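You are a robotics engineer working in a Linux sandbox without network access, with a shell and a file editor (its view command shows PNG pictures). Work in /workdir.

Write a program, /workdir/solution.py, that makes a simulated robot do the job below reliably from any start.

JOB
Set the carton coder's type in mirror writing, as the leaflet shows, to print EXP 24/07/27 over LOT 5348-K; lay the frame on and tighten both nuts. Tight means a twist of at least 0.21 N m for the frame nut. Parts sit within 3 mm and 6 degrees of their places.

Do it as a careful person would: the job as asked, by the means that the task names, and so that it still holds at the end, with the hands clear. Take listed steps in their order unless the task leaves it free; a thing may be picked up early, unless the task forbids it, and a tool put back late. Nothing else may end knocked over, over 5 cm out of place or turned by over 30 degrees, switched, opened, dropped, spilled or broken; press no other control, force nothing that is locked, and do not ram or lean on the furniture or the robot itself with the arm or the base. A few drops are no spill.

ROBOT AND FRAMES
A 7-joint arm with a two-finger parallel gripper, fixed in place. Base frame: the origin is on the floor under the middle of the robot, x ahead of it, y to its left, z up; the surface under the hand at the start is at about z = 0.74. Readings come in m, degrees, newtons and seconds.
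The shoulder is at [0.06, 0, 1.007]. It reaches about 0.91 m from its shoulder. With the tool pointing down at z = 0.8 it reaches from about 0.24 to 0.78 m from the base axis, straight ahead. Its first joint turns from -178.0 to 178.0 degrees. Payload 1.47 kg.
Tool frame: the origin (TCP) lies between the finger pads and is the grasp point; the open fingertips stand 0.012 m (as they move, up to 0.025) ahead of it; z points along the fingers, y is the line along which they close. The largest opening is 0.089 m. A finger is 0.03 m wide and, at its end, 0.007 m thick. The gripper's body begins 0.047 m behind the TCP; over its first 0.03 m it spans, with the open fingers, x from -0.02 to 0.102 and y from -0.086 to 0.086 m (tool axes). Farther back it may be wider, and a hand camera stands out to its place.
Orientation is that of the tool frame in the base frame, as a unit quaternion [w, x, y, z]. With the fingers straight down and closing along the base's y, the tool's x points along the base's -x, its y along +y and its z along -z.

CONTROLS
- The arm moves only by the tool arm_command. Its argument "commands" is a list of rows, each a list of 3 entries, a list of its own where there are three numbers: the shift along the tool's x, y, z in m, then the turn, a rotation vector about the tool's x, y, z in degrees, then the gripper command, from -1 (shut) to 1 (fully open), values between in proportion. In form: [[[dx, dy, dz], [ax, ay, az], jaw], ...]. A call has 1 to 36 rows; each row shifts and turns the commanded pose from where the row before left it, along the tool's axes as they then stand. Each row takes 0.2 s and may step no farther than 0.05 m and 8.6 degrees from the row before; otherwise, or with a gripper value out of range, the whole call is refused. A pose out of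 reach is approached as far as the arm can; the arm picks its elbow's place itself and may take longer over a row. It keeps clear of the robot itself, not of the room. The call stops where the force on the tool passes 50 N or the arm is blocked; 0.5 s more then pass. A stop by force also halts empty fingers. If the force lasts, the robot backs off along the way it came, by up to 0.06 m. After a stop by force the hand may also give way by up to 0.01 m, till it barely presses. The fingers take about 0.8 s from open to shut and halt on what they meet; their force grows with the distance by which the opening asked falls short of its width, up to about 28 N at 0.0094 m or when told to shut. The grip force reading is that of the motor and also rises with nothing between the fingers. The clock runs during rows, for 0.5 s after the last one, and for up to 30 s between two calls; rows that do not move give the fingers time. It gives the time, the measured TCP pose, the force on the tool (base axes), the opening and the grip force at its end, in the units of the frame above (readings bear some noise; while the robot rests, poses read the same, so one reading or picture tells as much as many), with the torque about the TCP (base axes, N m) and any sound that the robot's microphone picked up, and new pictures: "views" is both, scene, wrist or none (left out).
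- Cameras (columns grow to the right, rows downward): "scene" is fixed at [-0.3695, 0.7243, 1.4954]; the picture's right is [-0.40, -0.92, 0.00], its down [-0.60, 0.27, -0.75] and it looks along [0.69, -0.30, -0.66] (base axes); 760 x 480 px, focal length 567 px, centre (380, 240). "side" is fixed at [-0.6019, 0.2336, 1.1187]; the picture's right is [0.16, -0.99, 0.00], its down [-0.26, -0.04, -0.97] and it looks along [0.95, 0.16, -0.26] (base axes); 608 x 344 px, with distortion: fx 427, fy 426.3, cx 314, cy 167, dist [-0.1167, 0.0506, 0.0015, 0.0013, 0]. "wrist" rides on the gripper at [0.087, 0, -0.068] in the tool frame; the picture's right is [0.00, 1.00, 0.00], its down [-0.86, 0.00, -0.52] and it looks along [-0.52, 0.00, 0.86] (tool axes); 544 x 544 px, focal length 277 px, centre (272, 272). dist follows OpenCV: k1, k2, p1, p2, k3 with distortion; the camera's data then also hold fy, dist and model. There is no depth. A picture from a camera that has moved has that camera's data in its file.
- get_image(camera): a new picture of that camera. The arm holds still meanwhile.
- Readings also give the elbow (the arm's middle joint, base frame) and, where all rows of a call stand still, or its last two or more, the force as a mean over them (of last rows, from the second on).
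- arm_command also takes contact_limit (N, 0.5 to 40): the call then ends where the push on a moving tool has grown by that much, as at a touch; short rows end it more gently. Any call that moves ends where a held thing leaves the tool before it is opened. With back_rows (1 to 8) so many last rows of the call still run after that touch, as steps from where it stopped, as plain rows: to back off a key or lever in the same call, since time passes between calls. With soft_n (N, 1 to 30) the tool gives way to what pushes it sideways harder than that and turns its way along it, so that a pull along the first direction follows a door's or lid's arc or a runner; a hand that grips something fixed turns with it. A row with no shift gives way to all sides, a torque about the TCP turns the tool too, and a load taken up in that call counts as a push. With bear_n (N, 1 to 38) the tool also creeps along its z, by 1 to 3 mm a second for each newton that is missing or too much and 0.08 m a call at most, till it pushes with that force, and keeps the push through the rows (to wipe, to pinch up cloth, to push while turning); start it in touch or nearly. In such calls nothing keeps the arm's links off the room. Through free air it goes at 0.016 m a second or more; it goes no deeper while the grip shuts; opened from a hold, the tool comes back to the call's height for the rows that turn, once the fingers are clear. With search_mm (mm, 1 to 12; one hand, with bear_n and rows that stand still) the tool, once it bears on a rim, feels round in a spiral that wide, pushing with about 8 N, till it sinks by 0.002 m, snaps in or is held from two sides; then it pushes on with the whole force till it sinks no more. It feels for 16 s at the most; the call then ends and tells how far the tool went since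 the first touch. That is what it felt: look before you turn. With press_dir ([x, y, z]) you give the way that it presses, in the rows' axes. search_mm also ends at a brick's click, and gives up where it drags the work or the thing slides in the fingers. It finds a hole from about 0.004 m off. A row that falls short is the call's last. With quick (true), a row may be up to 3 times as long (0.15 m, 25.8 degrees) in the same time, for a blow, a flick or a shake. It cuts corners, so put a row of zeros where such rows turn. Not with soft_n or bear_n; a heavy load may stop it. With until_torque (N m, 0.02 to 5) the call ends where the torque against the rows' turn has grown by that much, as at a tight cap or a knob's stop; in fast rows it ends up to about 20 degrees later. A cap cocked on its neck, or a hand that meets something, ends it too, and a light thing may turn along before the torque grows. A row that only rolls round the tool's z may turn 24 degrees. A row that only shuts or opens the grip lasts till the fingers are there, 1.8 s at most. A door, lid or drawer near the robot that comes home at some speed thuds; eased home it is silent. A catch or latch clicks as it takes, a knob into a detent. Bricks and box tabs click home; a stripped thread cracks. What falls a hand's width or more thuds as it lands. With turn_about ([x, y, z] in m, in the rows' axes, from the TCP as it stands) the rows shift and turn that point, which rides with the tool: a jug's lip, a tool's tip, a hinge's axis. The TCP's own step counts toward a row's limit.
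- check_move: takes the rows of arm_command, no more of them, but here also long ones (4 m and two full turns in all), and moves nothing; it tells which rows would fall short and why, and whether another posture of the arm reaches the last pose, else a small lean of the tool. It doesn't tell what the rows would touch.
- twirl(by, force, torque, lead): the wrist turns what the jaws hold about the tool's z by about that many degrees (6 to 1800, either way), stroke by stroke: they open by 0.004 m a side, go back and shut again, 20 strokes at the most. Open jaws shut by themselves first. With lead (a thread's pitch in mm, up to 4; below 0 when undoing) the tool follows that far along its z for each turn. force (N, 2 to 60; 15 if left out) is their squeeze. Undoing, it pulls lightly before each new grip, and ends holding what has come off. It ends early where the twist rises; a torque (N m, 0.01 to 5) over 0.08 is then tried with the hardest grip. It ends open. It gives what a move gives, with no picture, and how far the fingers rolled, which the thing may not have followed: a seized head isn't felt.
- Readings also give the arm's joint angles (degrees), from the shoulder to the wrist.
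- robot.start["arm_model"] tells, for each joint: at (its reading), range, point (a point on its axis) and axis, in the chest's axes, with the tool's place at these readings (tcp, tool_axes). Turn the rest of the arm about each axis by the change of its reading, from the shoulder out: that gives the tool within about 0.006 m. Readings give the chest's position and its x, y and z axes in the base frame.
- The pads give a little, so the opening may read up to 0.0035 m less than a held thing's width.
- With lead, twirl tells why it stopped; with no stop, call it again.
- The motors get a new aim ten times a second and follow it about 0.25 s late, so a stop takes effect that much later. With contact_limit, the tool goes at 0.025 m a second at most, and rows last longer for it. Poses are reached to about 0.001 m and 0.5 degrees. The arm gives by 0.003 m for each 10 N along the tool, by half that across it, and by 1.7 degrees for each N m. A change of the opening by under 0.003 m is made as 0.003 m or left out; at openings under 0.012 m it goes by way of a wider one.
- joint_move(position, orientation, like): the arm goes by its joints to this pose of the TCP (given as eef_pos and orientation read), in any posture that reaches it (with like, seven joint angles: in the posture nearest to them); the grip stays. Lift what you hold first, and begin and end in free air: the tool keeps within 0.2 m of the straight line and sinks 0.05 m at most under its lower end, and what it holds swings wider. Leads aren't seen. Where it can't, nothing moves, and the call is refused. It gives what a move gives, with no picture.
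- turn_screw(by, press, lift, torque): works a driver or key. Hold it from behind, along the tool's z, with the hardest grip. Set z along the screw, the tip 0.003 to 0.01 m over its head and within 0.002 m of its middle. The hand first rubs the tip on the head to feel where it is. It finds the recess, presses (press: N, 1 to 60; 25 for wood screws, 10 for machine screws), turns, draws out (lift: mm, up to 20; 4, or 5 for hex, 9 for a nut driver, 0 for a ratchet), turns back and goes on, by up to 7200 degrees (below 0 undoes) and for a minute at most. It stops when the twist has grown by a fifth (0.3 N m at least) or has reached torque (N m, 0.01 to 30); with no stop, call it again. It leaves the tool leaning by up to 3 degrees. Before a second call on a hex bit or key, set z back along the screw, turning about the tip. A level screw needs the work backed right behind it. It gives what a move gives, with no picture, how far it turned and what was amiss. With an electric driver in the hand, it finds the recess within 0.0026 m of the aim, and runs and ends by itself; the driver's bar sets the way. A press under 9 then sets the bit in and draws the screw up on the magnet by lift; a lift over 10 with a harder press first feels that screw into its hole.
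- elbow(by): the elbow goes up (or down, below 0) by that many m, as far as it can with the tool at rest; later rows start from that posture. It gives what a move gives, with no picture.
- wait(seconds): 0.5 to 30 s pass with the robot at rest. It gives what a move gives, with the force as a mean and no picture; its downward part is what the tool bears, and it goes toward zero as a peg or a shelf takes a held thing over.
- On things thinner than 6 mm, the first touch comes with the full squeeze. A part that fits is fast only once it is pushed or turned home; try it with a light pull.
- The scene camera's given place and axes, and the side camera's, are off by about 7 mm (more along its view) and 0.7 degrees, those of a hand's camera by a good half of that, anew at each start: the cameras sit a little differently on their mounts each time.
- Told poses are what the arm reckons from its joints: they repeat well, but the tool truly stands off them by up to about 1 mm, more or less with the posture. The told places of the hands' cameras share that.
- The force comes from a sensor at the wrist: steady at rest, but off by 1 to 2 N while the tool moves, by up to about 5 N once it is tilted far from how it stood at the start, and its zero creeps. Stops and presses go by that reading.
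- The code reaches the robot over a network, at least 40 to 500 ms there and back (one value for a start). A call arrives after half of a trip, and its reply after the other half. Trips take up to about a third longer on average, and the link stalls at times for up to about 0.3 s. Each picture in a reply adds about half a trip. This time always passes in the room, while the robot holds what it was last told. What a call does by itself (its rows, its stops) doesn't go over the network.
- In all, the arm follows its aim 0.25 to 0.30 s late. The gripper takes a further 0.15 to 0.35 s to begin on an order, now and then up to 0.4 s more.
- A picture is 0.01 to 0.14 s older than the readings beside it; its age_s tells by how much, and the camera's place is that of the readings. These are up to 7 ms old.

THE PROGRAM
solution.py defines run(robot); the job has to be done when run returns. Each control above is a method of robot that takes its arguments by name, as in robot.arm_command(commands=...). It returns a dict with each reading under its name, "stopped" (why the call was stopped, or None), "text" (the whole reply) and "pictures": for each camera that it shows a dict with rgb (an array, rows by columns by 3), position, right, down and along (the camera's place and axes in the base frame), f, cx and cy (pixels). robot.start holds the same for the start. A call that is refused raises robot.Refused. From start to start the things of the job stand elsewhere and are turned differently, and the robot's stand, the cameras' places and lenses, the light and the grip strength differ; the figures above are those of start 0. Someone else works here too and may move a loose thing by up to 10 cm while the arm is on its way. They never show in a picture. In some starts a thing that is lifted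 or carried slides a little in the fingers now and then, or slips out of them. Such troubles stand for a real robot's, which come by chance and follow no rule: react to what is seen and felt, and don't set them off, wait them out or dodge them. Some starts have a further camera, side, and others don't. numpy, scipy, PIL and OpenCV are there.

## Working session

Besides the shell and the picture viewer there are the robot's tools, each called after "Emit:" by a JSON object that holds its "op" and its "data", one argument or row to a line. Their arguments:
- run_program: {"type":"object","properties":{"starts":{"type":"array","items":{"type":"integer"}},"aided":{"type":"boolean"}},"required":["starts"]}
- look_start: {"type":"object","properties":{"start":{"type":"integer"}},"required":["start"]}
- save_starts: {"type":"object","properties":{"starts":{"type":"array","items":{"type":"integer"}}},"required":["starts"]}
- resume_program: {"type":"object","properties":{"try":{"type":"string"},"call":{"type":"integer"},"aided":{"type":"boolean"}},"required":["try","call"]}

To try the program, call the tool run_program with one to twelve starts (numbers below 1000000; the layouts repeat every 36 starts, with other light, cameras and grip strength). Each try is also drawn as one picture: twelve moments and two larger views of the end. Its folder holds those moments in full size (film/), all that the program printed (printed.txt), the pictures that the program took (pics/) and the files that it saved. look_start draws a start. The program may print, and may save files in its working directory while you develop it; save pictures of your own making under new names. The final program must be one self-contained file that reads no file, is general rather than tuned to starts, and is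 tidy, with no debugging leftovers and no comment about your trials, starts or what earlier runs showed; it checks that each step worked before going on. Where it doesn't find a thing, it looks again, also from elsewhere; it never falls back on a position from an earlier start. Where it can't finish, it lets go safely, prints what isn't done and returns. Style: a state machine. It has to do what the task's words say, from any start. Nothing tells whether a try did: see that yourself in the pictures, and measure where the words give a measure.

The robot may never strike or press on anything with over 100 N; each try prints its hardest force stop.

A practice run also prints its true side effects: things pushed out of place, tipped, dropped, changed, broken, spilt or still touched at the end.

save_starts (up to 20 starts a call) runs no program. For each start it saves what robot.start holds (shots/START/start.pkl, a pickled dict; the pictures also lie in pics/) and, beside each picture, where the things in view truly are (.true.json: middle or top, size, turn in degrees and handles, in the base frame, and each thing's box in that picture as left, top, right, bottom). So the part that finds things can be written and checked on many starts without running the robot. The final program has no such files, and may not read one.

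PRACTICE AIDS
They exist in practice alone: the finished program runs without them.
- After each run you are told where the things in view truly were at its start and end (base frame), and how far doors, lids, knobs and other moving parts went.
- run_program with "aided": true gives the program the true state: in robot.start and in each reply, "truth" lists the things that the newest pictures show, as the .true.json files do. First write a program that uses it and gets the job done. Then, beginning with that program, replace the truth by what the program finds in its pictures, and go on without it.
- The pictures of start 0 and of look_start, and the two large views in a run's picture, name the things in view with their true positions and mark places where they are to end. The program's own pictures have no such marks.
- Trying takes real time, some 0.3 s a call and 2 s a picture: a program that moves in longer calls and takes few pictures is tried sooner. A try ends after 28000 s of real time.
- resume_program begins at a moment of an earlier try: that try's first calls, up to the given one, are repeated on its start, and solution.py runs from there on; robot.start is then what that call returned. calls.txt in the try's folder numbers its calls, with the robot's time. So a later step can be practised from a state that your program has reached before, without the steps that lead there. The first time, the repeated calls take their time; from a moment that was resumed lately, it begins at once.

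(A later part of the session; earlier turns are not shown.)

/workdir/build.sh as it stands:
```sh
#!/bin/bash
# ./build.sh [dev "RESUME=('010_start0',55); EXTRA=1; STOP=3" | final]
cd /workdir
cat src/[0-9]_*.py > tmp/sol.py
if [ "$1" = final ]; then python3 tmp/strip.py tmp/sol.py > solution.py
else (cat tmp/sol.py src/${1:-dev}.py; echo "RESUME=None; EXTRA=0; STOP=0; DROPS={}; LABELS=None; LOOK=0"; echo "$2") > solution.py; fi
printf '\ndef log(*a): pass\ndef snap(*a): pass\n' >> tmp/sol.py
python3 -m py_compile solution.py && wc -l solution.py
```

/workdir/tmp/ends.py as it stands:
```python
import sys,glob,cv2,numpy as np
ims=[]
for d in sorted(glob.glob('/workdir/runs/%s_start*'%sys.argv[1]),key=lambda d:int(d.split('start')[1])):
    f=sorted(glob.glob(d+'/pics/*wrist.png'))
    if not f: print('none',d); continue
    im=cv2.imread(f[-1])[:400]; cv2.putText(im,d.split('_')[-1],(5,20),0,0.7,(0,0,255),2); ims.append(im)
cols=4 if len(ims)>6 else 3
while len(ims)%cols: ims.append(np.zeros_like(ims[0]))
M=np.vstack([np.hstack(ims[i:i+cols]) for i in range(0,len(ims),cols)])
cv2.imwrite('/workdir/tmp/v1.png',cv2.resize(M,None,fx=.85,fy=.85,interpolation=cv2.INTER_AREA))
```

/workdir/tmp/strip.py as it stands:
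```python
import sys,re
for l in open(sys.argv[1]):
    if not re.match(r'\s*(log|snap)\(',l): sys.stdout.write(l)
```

Emit:
{"op": "run_program", "data": {
  "starts": [88,89,90,91,92,93,94,95]
}}

```text
start 88: the program ran to its end; ended at 856 s after 307 calls; force stops 0; side effects: none; picture: runs/036_start88/film.png
truly, at the start (base frame, m): expiry word type block middle [0.272, 0.303, 0.757], turned -33.0 degrees; figure two type block middle [0.612, 0.228, 0.761], turned -46.0 degrees; figure four type block middle [0.625, 0.31, 0.761], turned -46.0 degrees; slash type block middle [0.158, 0.511, 0.761], turned -32.0 degrees; figure nought type block middle [0.517, 0.137, 0.761], turned -46.0 degrees; figure seven type block middle [0.185, 0.649, 0.761], turned -32.0 degrees; slash type block middle [0.123, 0.455, 0.761], turned -32.0 degrees; figure two type block middle [0.192, 0.567, 0.761], turned -32.0 degrees; figure seven type block middle [0.66, 0.274, 0.761], turned -46.0 degrees; lot word type block middle [0.358, 0.126, 0.757], turned -105.0 degrees; figure five type block middle [0.483, 0.173, 0.761], turned -46.0 degrees; figure three type block middle [0.53, 0.219, 0.761], turned -46.0 degrees; figure four type block middle [0.227, 0.623, 0.761], turned -32.0 degrees; figure eight type block middle [0.15, 0.593, 0.761], turned -32.0 degrees; dash type block middle [0.08, 0.481, 0.761], turned -32.0 degrees; letter k type block middle [0.578, 0.265, 0.761], turned -46.0 degrees
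truly, at the end (base frame, m): expiry word type block middle [0.415, 0.329, 0.769], turned -45.0 degrees; figure two type block middle [0.314, 0.43, 0.769], turned -45.0 degrees; figure four type block middle [0.326, 0.334, 0.769], turned -45.0 degrees; slash type block middle [0.368, 0.375, 0.769], turned -45.0 degrees; figure nought type block middle [0.354, 0.39, 0.769], turned -45.0 degrees; figure seven type block middle [0.341, 0.403, 0.769], turned -45.0 degrees; slash type block middle [0.328, 0.416, 0.769], turned -45.0 degrees; figure two type block middle [0.395, 0.35, 0.769], turned -45.0 degrees; figure seven type block middle [0.301, 0.443, 0.769], turned -45.0 degrees; lot word type block middle [0.373, 0.286, 0.769], turned -45.0 degrees; figure five type block middle [0.352, 0.307, 0.769], turned -45.0 degrees; figure three type block middle [0.339, 0.32, 0.769], turned -45.0 degrees; figure four type block middle [0.381, 0.363, 0.769], turned -44.0 degrees; figure eight type block middle [0.312, 0.347, 0.769], turned -45.0 degrees; dash type block middle [0.299, 0.36, 0.769], turned -45.0 degrees; letter k type block middle [0.285, 0.374, 0.769], turned -45.0 degrees
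Done: the type is set, the frame is on and both nuts are tight.
left 0 real 1241

start 89: the program ran to its end; ended at 1210 s after 373 calls; force stops 0; side effects: none; picture: runs/036_start89/film.png
truly, at the start (base frame, m): expiry word type block middle [0.196, 0.497, 0.757], turned -20.0 degrees; figure two type block middle [0.602, 0.288, 0.761], turned -45.0 degrees; figure four type block middle [0.613, 0.37, 0.761], turned -45.0 degrees; slash type block middle [0.168, 0.638, 0.761], turned -44.0 degrees; figure nought type block middle [0.508, 0.194, 0.761], turned -45.0 degrees; figure seven type block middle [0.223, 0.768, 0.761], turned -44.0 degrees; slash type block middle [0.123, 0.59, 0.761], turned -44.0 degrees; figure two type block middle [0.214, 0.686, 0.761], turned -44.0 degrees; figure seven type block middle [0.648, 0.334, 0.761], turned -45.0 degrees; lot word type block middle [0.38, 0.239, 0.757], turned -40.0 degrees; figure five type block middle [0.473, 0.23, 0.761], turned -45.0 degrees; figure three type block middle [0.52, 0.276, 0.761], turned -45.0 degrees; figure four type block middle [0.259, 0.734, 0.761], turned -44.0 degrees; figure eight type block middle [0.178, 0.72, 0.761], turned -44.0 degrees; dash type block middle [0.087, 0.625, 0.761], turned -44.0 degrees; letter k type block middle [0.566, 0.323, 0.761], turned -45.0 degrees
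truly, at the end (base frame, m): expiry word type block middle [0.45, 0.435, 0.769], turned -45.0 degrees; figure two type block middle [0.35, 0.535, 0.769], turned -45.0 degrees; figure four type block middle [0.417, 0.468, 0.769], turned -45.0 degrees; slash type block middle [0.403, 0.482, 0.769], turned -45.0 degrees; figure nought type block middle [0.39, 0.495, 0.769], turned -45.0 degrees; figure seven type block middle [0.336, 0.549, 0.769], turned -45.0 degrees; slash type block middle [0.364, 0.522, 0.769], turned -45.0 degrees; figure two type block middle [0.43, 0.455, 0.769], turned -45.0 degrees; figure seven type block middle [0.377, 0.509, 0.769], turned -45.0 degrees; lot word type block middle [0.408, 0.392, 0.769], turned -45.0 degrees; figure five type block middle [0.388, 0.412, 0.769], turned -45.0 degrees; figure three type block middle [0.374, 0.426, 0.769], turned -45.0 degrees; figure four type block middle [0.361, 0.439, 0.769], turned -46.0 degrees; figure eight type block middle [0.348, 0.453, 0.769], turned -45.0 degrees; dash type block middle [0.334, 0.466, 0.769], turned -46.0 degrees; letter k type block middle [0.321, 0.48, 0.769], turned -45.0 degrees
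Done: the type is set, the frame is on and both nuts are tight.
left 0 real 1754

start 90: the program ran to its end; ended at 999 s after 319 calls; force stops 0; side effects: none; picture: runs/036_start90/film.png
truly, at the start (base frame, m): expiry word type block middle [0.301, 0.289, 0.757], turned -157.0 degrees; figure two type block middle [0.513, -0.205, 0.761], turned -71.0 degrees; figure four type block middle [0.559, -0.136, 0.761], turned -71.0 degrees; slash type block middle [0.473, 0.377, 0.761], turned -106.0 degrees; figure nought type block middle [0.389, -0.249, 0.761], turned -71.0 degrees; figure seven type block middle [0.614, 0.389, 0.761], turned -106.0 degrees; slash type block middle [0.41, 0.395, 0.761], turned -106.0 degrees; figure two type block middle [0.537, 0.359, 0.761], turned -106.0 degrees; figure seven type block middle [0.576, -0.183, 0.761], turned -71.0 degrees; lot word type block middle [0.308, 0.112, 0.757], turned 125.0 degrees; figure five type block middle [0.372, -0.202, 0.761], turned -71.0 degrees; figure three type block middle [0.435, -0.18, 0.761], turned -71.0 degrees; figure four type block middle [0.6, 0.341, 0.761], turned -106.0 degrees; figure eight type block middle [0.55, 0.407, 0.761], turned -106.0 degrees; dash type block middle [0.423, 0.443, 0.761], turned -106.0 degrees; letter k type block middle [0.497, -0.158, 0.761], turned -71.0 degrees
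truly, at the end (base frame, m): expiry word type block middle [0.476, 0.039, 0.769], turned -90.0 degrees; figure two type block middle [0.476, 0.181, 0.769], turned -90.0 degrees; figure four type block middle [0.416, 0.105, 0.769], turned -90.0 degrees; slash type block middle [0.476, 0.105, 0.769], turned -90.0 degrees; figure nought type block middle [0.476, 0.124, 0.769], turned -90.0 degrees; figure seven type block middle [0.476, 0.143, 0.769], turned -90.0 degrees; slash type block middle [0.476, 0.162, 0.769], turned -90.0 degrees; figure two type block middle [0.476, 0.067, 0.769], turned -90.0 degrees; figure seven type block middle [0.476, 0.2, 0.769], turned -90.0 degrees; lot word type block middle [0.416, 0.038, 0.769], turned -90.0 degrees; figure five type block middle [0.416, 0.067, 0.769], turned -90.0 degrees; figure three type block middle [0.416, 0.086, 0.769], turned -90.0 degrees; figure four type block middle [0.476, 0.086, 0.769], turned -90.0 degrees; figure eight type block middle [0.416, 0.124, 0.769], turned -90.0 degrees; dash type block middle [0.416, 0.143, 0.769], turned -90.0 degrees; letter k type block middle [0.416, 0.162, 0.769], turned -90.0 degrees
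Done: the type is set, the frame is on and both nuts are tight.
left 0 real 1453

start 91: the program ran to its end; ended at 957 s after 316 calls; force stops 0; side effects: none; picture: runs/036_start91/film.png
truly, at the start (base frame, m): expiry word type block middle [0.286, 0.126, 0.757], turned 143.0 degrees; figure two type block middle [0.474, -0.304, 0.761], turned -98.0 degrees; figure four type block middle [0.547, -0.264, 0.761], turned -98.0 degrees; slash type block middle [0.481, 0.252, 0.761], turned -91.0 degrees; figure nought type block middle [0.344, -0.285, 0.761], turned -98.0 degrees; figure seven type block middle [0.614, 0.299, 0.761], turned -91.0 degrees; slash type block middle [0.415, 0.253, 0.761], turned -91.0 degrees; figure two type block middle [0.547, 0.25, 0.761], turned -91.0 degrees; figure seven type block middle [0.54, -0.314, 0.761], turned -98.0 degrees; lot word type block middle [0.307, 0.276, 0.757], turned 173.0 degrees; figure five type block middle [0.351, -0.236, 0.761], turned -98.0 degrees; figure three type block middle [0.416, -0.245, 0.761], turned -98.0 degrees; figure four type block middle [0.613, 0.249, 0.761], turned -91.0 degrees; figure eight type block middle [0.548, 0.3, 0.761], turned -91.0 degrees; dash type block middle [0.416, 0.303, 0.761], turned -91.0 degrees; letter k type block middle [0.482, -0.255, 0.761], turned -98.0 degrees
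truly, at the end (base frame, m): expiry word type block middle [0.477, -0.061, 0.769], turned -90.0 degrees; figure two type block middle [0.477, 0.082, 0.769], turned -90.0 degrees; figure four type block middle [0.417, 0.006, 0.769], turned -90.0 degrees; slash type block middle [0.477, 0.005, 0.769], turned -90.0 degrees; figure nought type block middle [0.477, 0.025, 0.769], turned -90.0 degrees; figure seven type block middle [0.477, 0.044, 0.769], turned -90.0 degrees; slash type block middle [0.477, 0.062, 0.769], turned -90.0 degrees; figure two type block middle [0.477, -0.033, 0.769], turned -90.0 degrees; figure seven type block middle [0.477, 0.101, 0.769], turned -90.0 degrees; lot word type block middle [0.416, -0.061, 0.769], turned -90.0 degrees; figure five type block middle [0.417, -0.032, 0.769], turned -90.0 degrees; figure three type block middle [0.417, -0.013, 0.769], turned -90.0 degrees; figure four type block middle [0.477, -0.013, 0.769], turned -90.0 degrees; figure eight type block middle [0.417, 0.025, 0.769], turned -90.0 degrees; dash type block middle [0.417, 0.044, 0.769], turned -89.0 degrees; letter k type block middle [0.417, 0.063, 0.769], turned -90.0 degrees
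Done: the type is set, the frame is on and both nuts are tight.
left 0 real 1336

start 92: the program ran to its end; ended at 1009 s after 331 calls; force stops 0; side effects: none; picture: runs/036_start92/film.png
truly, at the start (base frame, m): expiry word type block middle [0.331, 0.274, 0.757], turned 102.0 degrees; figure two type block middle [0.503, -0.113, 0.761], turned -90.0 degrees; figure four type block middle [0.569, -0.063, 0.761], turned -90.0 degrees; slash type block middle [0.413, 0.402, 0.761], turned -90.0 degrees; figure nought type block middle [0.371, -0.113, 0.761], turned -90.0 degrees; figure seven type block middle [0.545, 0.452, 0.761], turned -90.0 degrees; slash type block middle [0.347, 0.402, 0.761], turned -90.0 degrees; figure two type block middle [0.479, 0.402, 0.761], turned -90.0 degrees; figure seven type block middle [0.569, -0.113, 0.761], turned -90.0 degrees; lot word type block middle [0.332, 0.136, 0.757], turned 131.0 degrees; figure five type block middle [0.371, -0.063, 0.761], turned -90.0 degrees; figure three type block middle [0.437, -0.063, 0.761], turned -90.0 degrees; figure four type block middle [0.545, 0.402, 0.761], turned -90.0 degrees; figure eight type block middle [0.479, 0.452, 0.761], turned -90.0 degrees; dash type block middle [0.347, 0.452, 0.761], turned -90.0 degrees; letter k type block middle [0.503, -0.063, 0.761], turned -90.0 degrees
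truly, at the end (base frame, m): expiry word type block middle [0.476, 0.09, 0.769], turned -91.0 degrees; figure two type block middle [0.476, 0.232, 0.769], turned -90.0 degrees; figure four type block middle [0.416, 0.156, 0.769], turned -90.0 degrees; slash type block middle [0.477, 0.156, 0.769], turned -90.0 degrees; figure nought type block middle [0.476, 0.175, 0.769], turned -90.0 degrees; figure seven type block middle [0.477, 0.194, 0.769], turned -90.0 degrees; slash type block middle [0.476, 0.213, 0.769], turned -90.0 degrees; figure two type block middle [0.476, 0.118, 0.769], turned -90.0 degrees; figure seven type block middle [0.477, 0.251, 0.769], turned -90.0 degrees; lot word type block middle [0.416, 0.089, 0.769], turned -90.0 degrees; figure five type block middle [0.416, 0.118, 0.769], turned -90.0 degrees; figure three type block middle [0.416, 0.137, 0.769], turned -90.0 degrees; figure four type block middle [0.476, 0.137, 0.769], turned -90.0 degrees; figure eight type block middle [0.416, 0.175, 0.769], turned -90.0 degrees; dash type block middle [0.417, 0.194, 0.769], turned -90.0 degrees; letter k type block middle [0.417, 0.213, 0.769], turned -90.0 degrees
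Done: the type is set, the frame is on and both nuts are tight.
left 0 real 1541

start 93: the program ran to its end; ended at 1087 s after 327 calls; force stops 0; side effects: none; picture: runs/036_start93/film.png
truly, at the start (base frame, m): expiry word type block middle [0.376, 0.096, 0.757], turned -33.0 degrees; figure two type block middle [0.622, 0.181, 0.761], turned -41.0 degrees; figure four type block middle [0.628, 0.263, 0.761], turned -41.0 degrees; slash type block middle [0.135, 0.468, 0.761], turned -54.0 degrees; figure nought type block middle [0.535, 0.081, 0.761], turned -41.0 degrees; figure seven type block middle [0.212, 0.586, 0.761], turned -54.0 degrees; slash type block middle [0.081, 0.429, 0.761], turned -54.0 degrees; figure two type block middle [0.188, 0.507, 0.761], turned -54.0 degrees; figure seven type block middle [0.665, 0.23, 0.761], turned -41.0 degrees; lot word type block middle [0.245, 0.286, 0.757], turned -11.0 degrees; figure five type block middle [0.497, 0.114, 0.761], turned -41.0 degrees; figure three type block middle [0.541, 0.164, 0.761], turned -41.0 degrees; figure four type block middle [0.242, 0.546, 0.761], turned -54.0 degrees; figure eight type block middle [0.159, 0.547, 0.761], turned -54.0 degrees; dash type block middle [0.052, 0.47, 0.761], turned -54.0 degrees; letter k type block middle [0.584, 0.213, 0.761], turned -41.0 degrees
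truly, at the end (base frame, m): expiry word type block middle [0.451, 0.293, 0.769], turned -45.0 degrees; figure two type block middle [0.35, 0.395, 0.769], turned -45.0 degrees; figure four type block middle [0.361, 0.298, 0.769], turned -45.0 degrees; slash type block middle [0.404, 0.34, 0.769], turned -45.0 degrees; figure nought type block middle [0.391, 0.354, 0.769], turned -45.0 degrees; figure seven type block middle [0.337, 0.408, 0.769], turned -45.0 degrees; slash type block middle [0.364, 0.381, 0.769], turned -45.0 degrees; figure two type block middle [0.431, 0.313, 0.769], turned -45.0 degrees; figure seven type block middle [0.377, 0.367, 0.769], turned -45.0 degrees; lot word type block middle [0.408, 0.251, 0.769], turned -45.0 degrees; figure five type block middle [0.388, 0.271, 0.769], turned -45.0 degrees; figure three type block middle [0.375, 0.285, 0.769], turned -45.0 degrees; figure four type block middle [0.417, 0.327, 0.769], turned -45.0 degrees; figure eight type block middle [0.348, 0.312, 0.769], turned -45.0 degrees; dash type block middle [0.334, 0.325, 0.769], turned -45.0 degrees; letter k type block middle [0.321, 0.339, 0.769], turned -45.0 degrees
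Done: the type is set, the frame is on and both nuts are tight.
left 0 real 1616

start 94: the program ran to its end; ended at 1072 s after 325 calls; force stops 0; side effects: none; picture: runs/036_start94/film.png
truly, at the start (base frame, m): expiry word type block middle [0.123, 0.339, 0.757], turned 131.0 degrees; figure two type block middle [0.503, 0.25, 0.761], turned -34.0 degrees; figure four type block middle [0.499, 0.333, 0.761], turned -34.0 degrees; slash type block middle [0.086, 0.597, 0.761], turned -34.0 degrees; figure nought type block middle [0.429, 0.141, 0.761], turned -34.0 degrees; figure seven type block middle [0.119, 0.734, 0.761], turned -34.0 degrees; slash type block middle [0.049, 0.542, 0.761], turned -34.0 degrees; figure two type block middle [0.123, 0.651, 0.761], turned -34.0 degrees; figure seven type block middle [0.541, 0.304, 0.761], turned -34.0 degrees; lot word type block middle [0.171, 0.365, 0.757], turned -118.0 degrees; figure five type block middle [0.388, 0.169, 0.761], turned -34.0 degrees; figure three type block middle [0.425, 0.224, 0.761], turned -34.0 degrees; figure four type block middle [0.16, 0.706, 0.761], turned -34.0 degrees; figure eight type block middle [0.082, 0.679, 0.761], turned -34.0 degrees; dash type block middle [0.008, 0.57, 0.761], turned -34.0 degrees; letter k type block middle [0.462, 0.278, 0.761], turned -34.0 degrees
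truly, at the end (base frame, m): expiry word type block middle [0.344, 0.4, 0.769], turned -46.0 degrees; figure two type block middle [0.244, 0.501, 0.769], turned -45.0 degrees; figure four type block middle [0.311, 0.433, 0.769], turned -45.0 degrees; slash type block middle [0.257, 0.487, 0.769], turned -45.0 degrees; figure nought type block middle [0.284, 0.46, 0.769], turned -45.0 degrees; figure seven type block middle [0.23, 0.514, 0.769], turned -45.0 degrees; slash type block middle [0.297, 0.447, 0.769], turned -45.0 degrees; figure two type block middle [0.325, 0.42, 0.769], turned -45.0 degrees; figure seven type block middle [0.271, 0.474, 0.769], turned -45.0 degrees; lot word type block middle [0.302, 0.357, 0.769], turned -45.0 degrees; figure five type block middle [0.282, 0.378, 0.769], turned -45.0 degrees; figure three type block middle [0.268, 0.391, 0.769], turned -45.0 degrees; figure four type block middle [0.255, 0.405, 0.769], turned -45.0 degrees; figure eight type block middle [0.241, 0.418, 0.769], turned -45.0 degrees; dash type block middle [0.228, 0.431, 0.769], turned -46.0 degrees; letter k type block middle [0.215, 0.445, 0.769], turned -45.0 degrees
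Done: the type is set, the frame is on and both nuts are tight.
left 0 real 1495

start 95: the program ran to its end; ended at 961 s after 354 calls; force stops 0; side effects: none; picture: runs/036_start95/film.png
truly, at the start (base frame, m): expiry word type block middle [0.309, 0.21, 0.757], turned -35.0 degrees; figure two type block middle [0.582, 0.299, 0.761], turned -33.0 degrees; figure four type block middle [0.576, 0.381, 0.761], turned -33.0 degrees; slash type block middle [0.104, 0.62, 0.761], turned -42.0 degrees; figure nought type block middle [0.509, 0.188, 0.761], turned -33.0 degrees; figure seven type block middle [0.155, 0.752, 0.761], turned -42.0 degrees; slash type block middle [0.06, 0.571, 0.761], turned -42.0 degrees; figure two type block middle [0.148, 0.669, 0.761], turned -42.0 degrees; figure seven type block middle [0.618, 0.354, 0.761], turned -33.0 degrees; lot word type block middle [0.177, 0.351, 0.757], turned 48.0 degrees; figure five type block middle [0.467, 0.216, 0.761], turned -33.0 degrees; figure three type block middle [0.504, 0.271, 0.761], turned -33.0 degrees; figure four type block middle [0.192, 0.718, 0.761], turned -42.0 degrees; figure eight type block middle [0.111, 0.703, 0.761], turned -42.0 degrees; dash type block middle [0.023, 0.604, 0.761], turned -42.0 degrees; letter k type block middle [0.54, 0.326, 0.761], turned -33.0 degrees
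truly, at the end (base frame, m): expiry word type block middle [0.379, 0.435, 0.769], turned -45.0 degrees; figure two type block middle [0.279, 0.536, 0.769], turned -45.0 degrees; figure four type block middle [0.29, 0.439, 0.769], turned -45.0 degrees; slash type block middle [0.333, 0.482, 0.769], turned -45.0 degrees; figure nought type block middle [0.319, 0.495, 0.769], turned -45.0 degrees; figure seven type block middle [0.306, 0.509, 0.769], turned -45.0 degrees; slash type block middle [0.292, 0.522, 0.769], turned -45.0 degrees; figure two type block middle [0.359, 0.455, 0.769], turned -45.0 degrees; figure seven type block middle [0.265, 0.549, 0.769], turned -45.0 degrees; lot word type block middle [0.337, 0.392, 0.769], turned -45.0 degrees; figure five type block middle [0.317, 0.413, 0.769], turned -45.0 degrees; figure three type block middle [0.303, 0.426, 0.769], turned -45.0 degrees; figure four type block middle [0.346, 0.468, 0.769], turned -45.0 degrees; figure eight type block middle [0.277, 0.453, 0.769], turned -45.0 degrees; dash type block middle [0.263, 0.466, 0.769], turned -45.0 degrees; letter k type block middle [0.25, 0.48, 0.769], turned -45.0 degrees
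Done: the type is set, the frame is on and both nuts are tight.
left 0 real 1430
```

```bash
cd /workdir && ls runs | tail -9; python3 tmp/ev.py 036 2>&1 | cut -c1-800; cd tmp && python3 ends.py 036
```

```text
035_start87
036_start88
036_start89
036_start90
036_start91
036_start92
036_start93
036_start94
036_start95
036_start88 felt 0 relays 0 holder 0.73 | [60]held:4 0.77 z-3.7 r0.0 ; [87]held:0 0.70 z-3.6 r0.0 ; [253]held:blank 0.77 z-5.9 r0.0 ; [307]sits:clock 0.70
036_start89 felt 1 relays 4 holder 0.62 | [166] NOTE unwind [57.1, 16.2, 4.5, 133.0, -44.7, -4.1, 38.1 ; [168] NOTE unwound [54.4, -20.0, 1.3, 125.0, 0.6, 75.0, -0.6 ; [176]held:7 0.79 z-2.2 r0.0 ; [296]held:K 0.77 z-1.9 r0.0 ; [311]held:blank 0.60 z-4.0 r0.0
036_start90 felt 0 relays 1 holder 0.75 | [10] NOTE unwind [-61.1, -23.7, 124.1, 123.0, 49.5, 20.9, -3 ; [12] NOTE unwound [16.0, -20.0, 0.6, 125.1, 0.0, 74.9, 0.1]
036_start91 felt 0 relays 1 holder 0.70 | [258]sits:frame 0.67 ; [295] LOST <346.7 -147.5 756.0 ; [295]search:nut ; [316]sits:clock 0.66
036_start92 felt 2 relays 1 holder 0.68 | [10] NOTE unwind [-61.9, -35.2, 122.0, 111.5, 58.2, 30.0, -3 ; [12] NOTE unwound [22.3, -20.1, 0.7, 125.1, 0.1, 75.0, -0.3] ; [101]held:7 0.80 z-2.4 r0.0 ; [155]held:LOT 0.75 z-3.4 r0.0 ; [249] LOST <385.0 166.7 849.3 ; [249]search:blank ; [251]sits:blank 0.00 ; [274]held:frame 0.82 z0.6 r-1.8 ; [280]sits:frame 0.69
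036_start93 felt 1 relays 0 holder 0.68 | [40]held:EXP 0.74 z-3.8 r0.0 ; [132]held:2 0.73 z-3.0 r0.0 ; [271] LOST <375.9 325.4 850.0 ; [271]search:frame ; [298]held:nut 1.00 z-1.7 r0.0 ; [327]sits:clock 0.67
036_start94 felt 0 relays 2 holder 0.81 | [285]sits:frame 0.66
036_start95 felt 0 relays 3 holder 0.75 | 
```

View /workdir/tmp/v1.png

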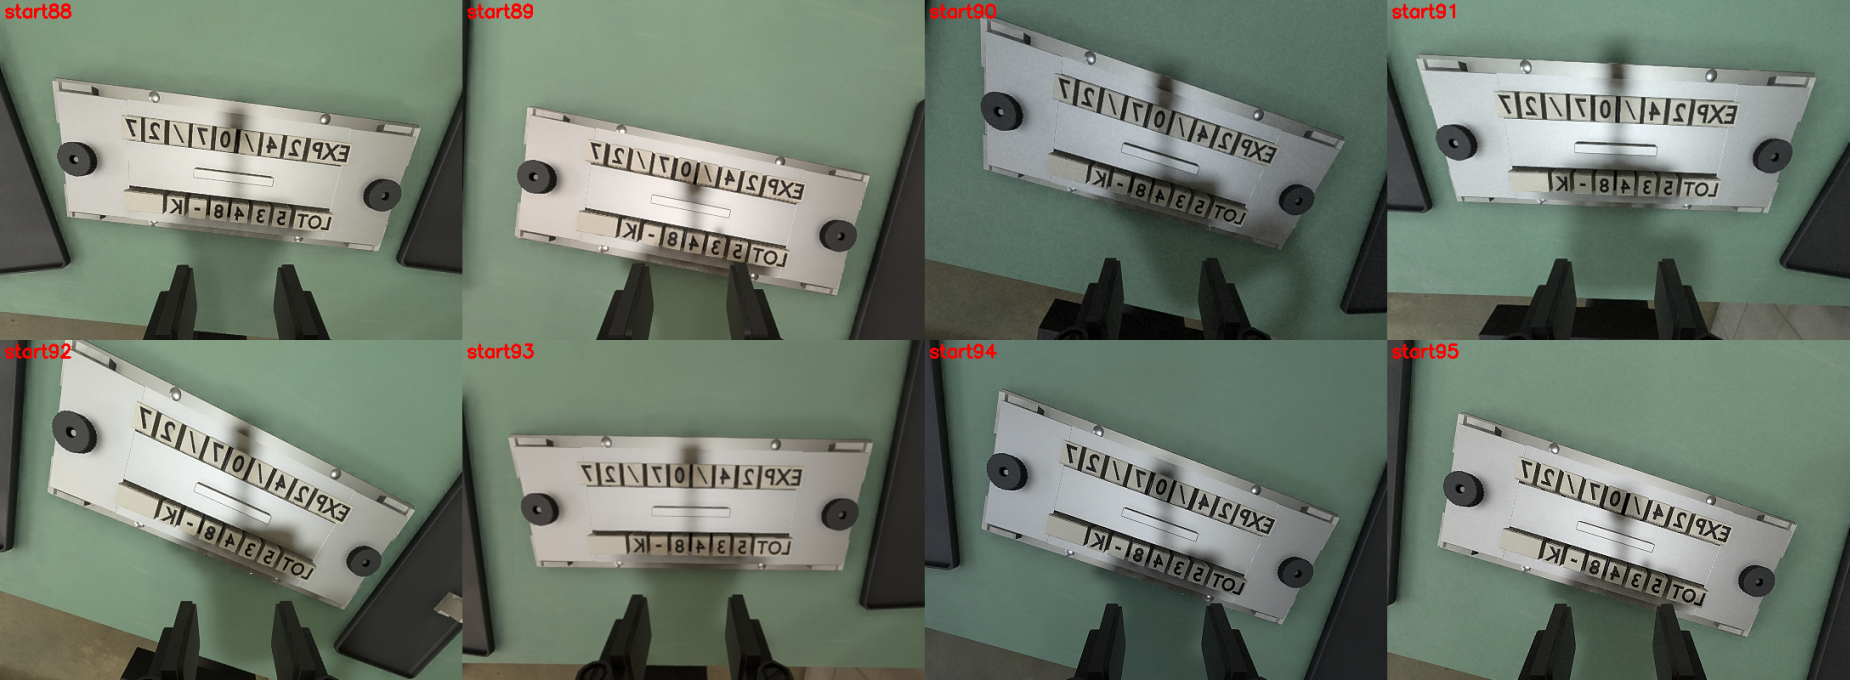

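```bash
cd /workdir && ./build.sh final && cp solution.py tmp/final_a.py; grep -nE "pickle|open\(|snap\(|[^.]log\(|RESUME|DROPS|traceback|truth|/workdir" solution.py; grep -n "print(" solution.py; tail -5 solution.py; cat tmp/ends.py; grep -n -i "twirl" runs/036_start88/calls.txt | cut -c1-260; ls runs/036_start88/pics | tail -3; du -sh runs; df -h /workdir | tail -1
```

```text
2121 solution.py
2107:                print("Done: the type is set, the frame is on and both nuts are tight.")
2109:        print("All steps were made, but these parts weren't seen in place:", ", ".join(p.label for p in doubts))
2117:        print(f"Not finished: {reason}. Not in place:", ", ".join(step.label for step in self.steps))
        print(f"Not finished: {reason}. Not in place:", ", ".join(step.label for step in self.steps))


def run(robot):
    Job(robot).run()
import sys,glob,cv2,numpy as np
ims=[]
for d in sorted(glob.glob('/workdir/runs/%s_start*'%sys.argv[1]),key=lambda d:int(d.split('start')[1])):
    f=sorted(glob.glob(d+'/pics/*wrist.png'))
    if not f: print('none',d); continue
    im=cv2.imread(f[-1])[:400]; cv2.putText(im,d.split('_')[-1],(5,20),0,0.7,(0,0,255),2); ims.append(im)
cols=4 if len(ims)>6 else 3
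while len(ims)%cols: ims.append(np.zeros_like(ims[0]))
M=np.vstack([np.hstack(ims[i:i+cols]) for i in range(0,len(ims),cols)])
cv2.imwrite('/workdir/tmp/v1.png',cv2.resize(M,None,fx=.85,fy=.85,interpolation=cv2.INTER_AREA))
283:283 545.6 s twirl
284:284 607.3 s twirl
285:285 642.1 s twirl
286:286 653.8 s twirl
300:300 740.3 s twirl
301:301 803.2 s twirl
302:302 838.2 s twirl
303:303 850.4 s twirl
355_wrist.png
357_wrist.json
357_wrist.png
7.0G	runs
/dev/vda        252G  8.9G   73G  11% /
```

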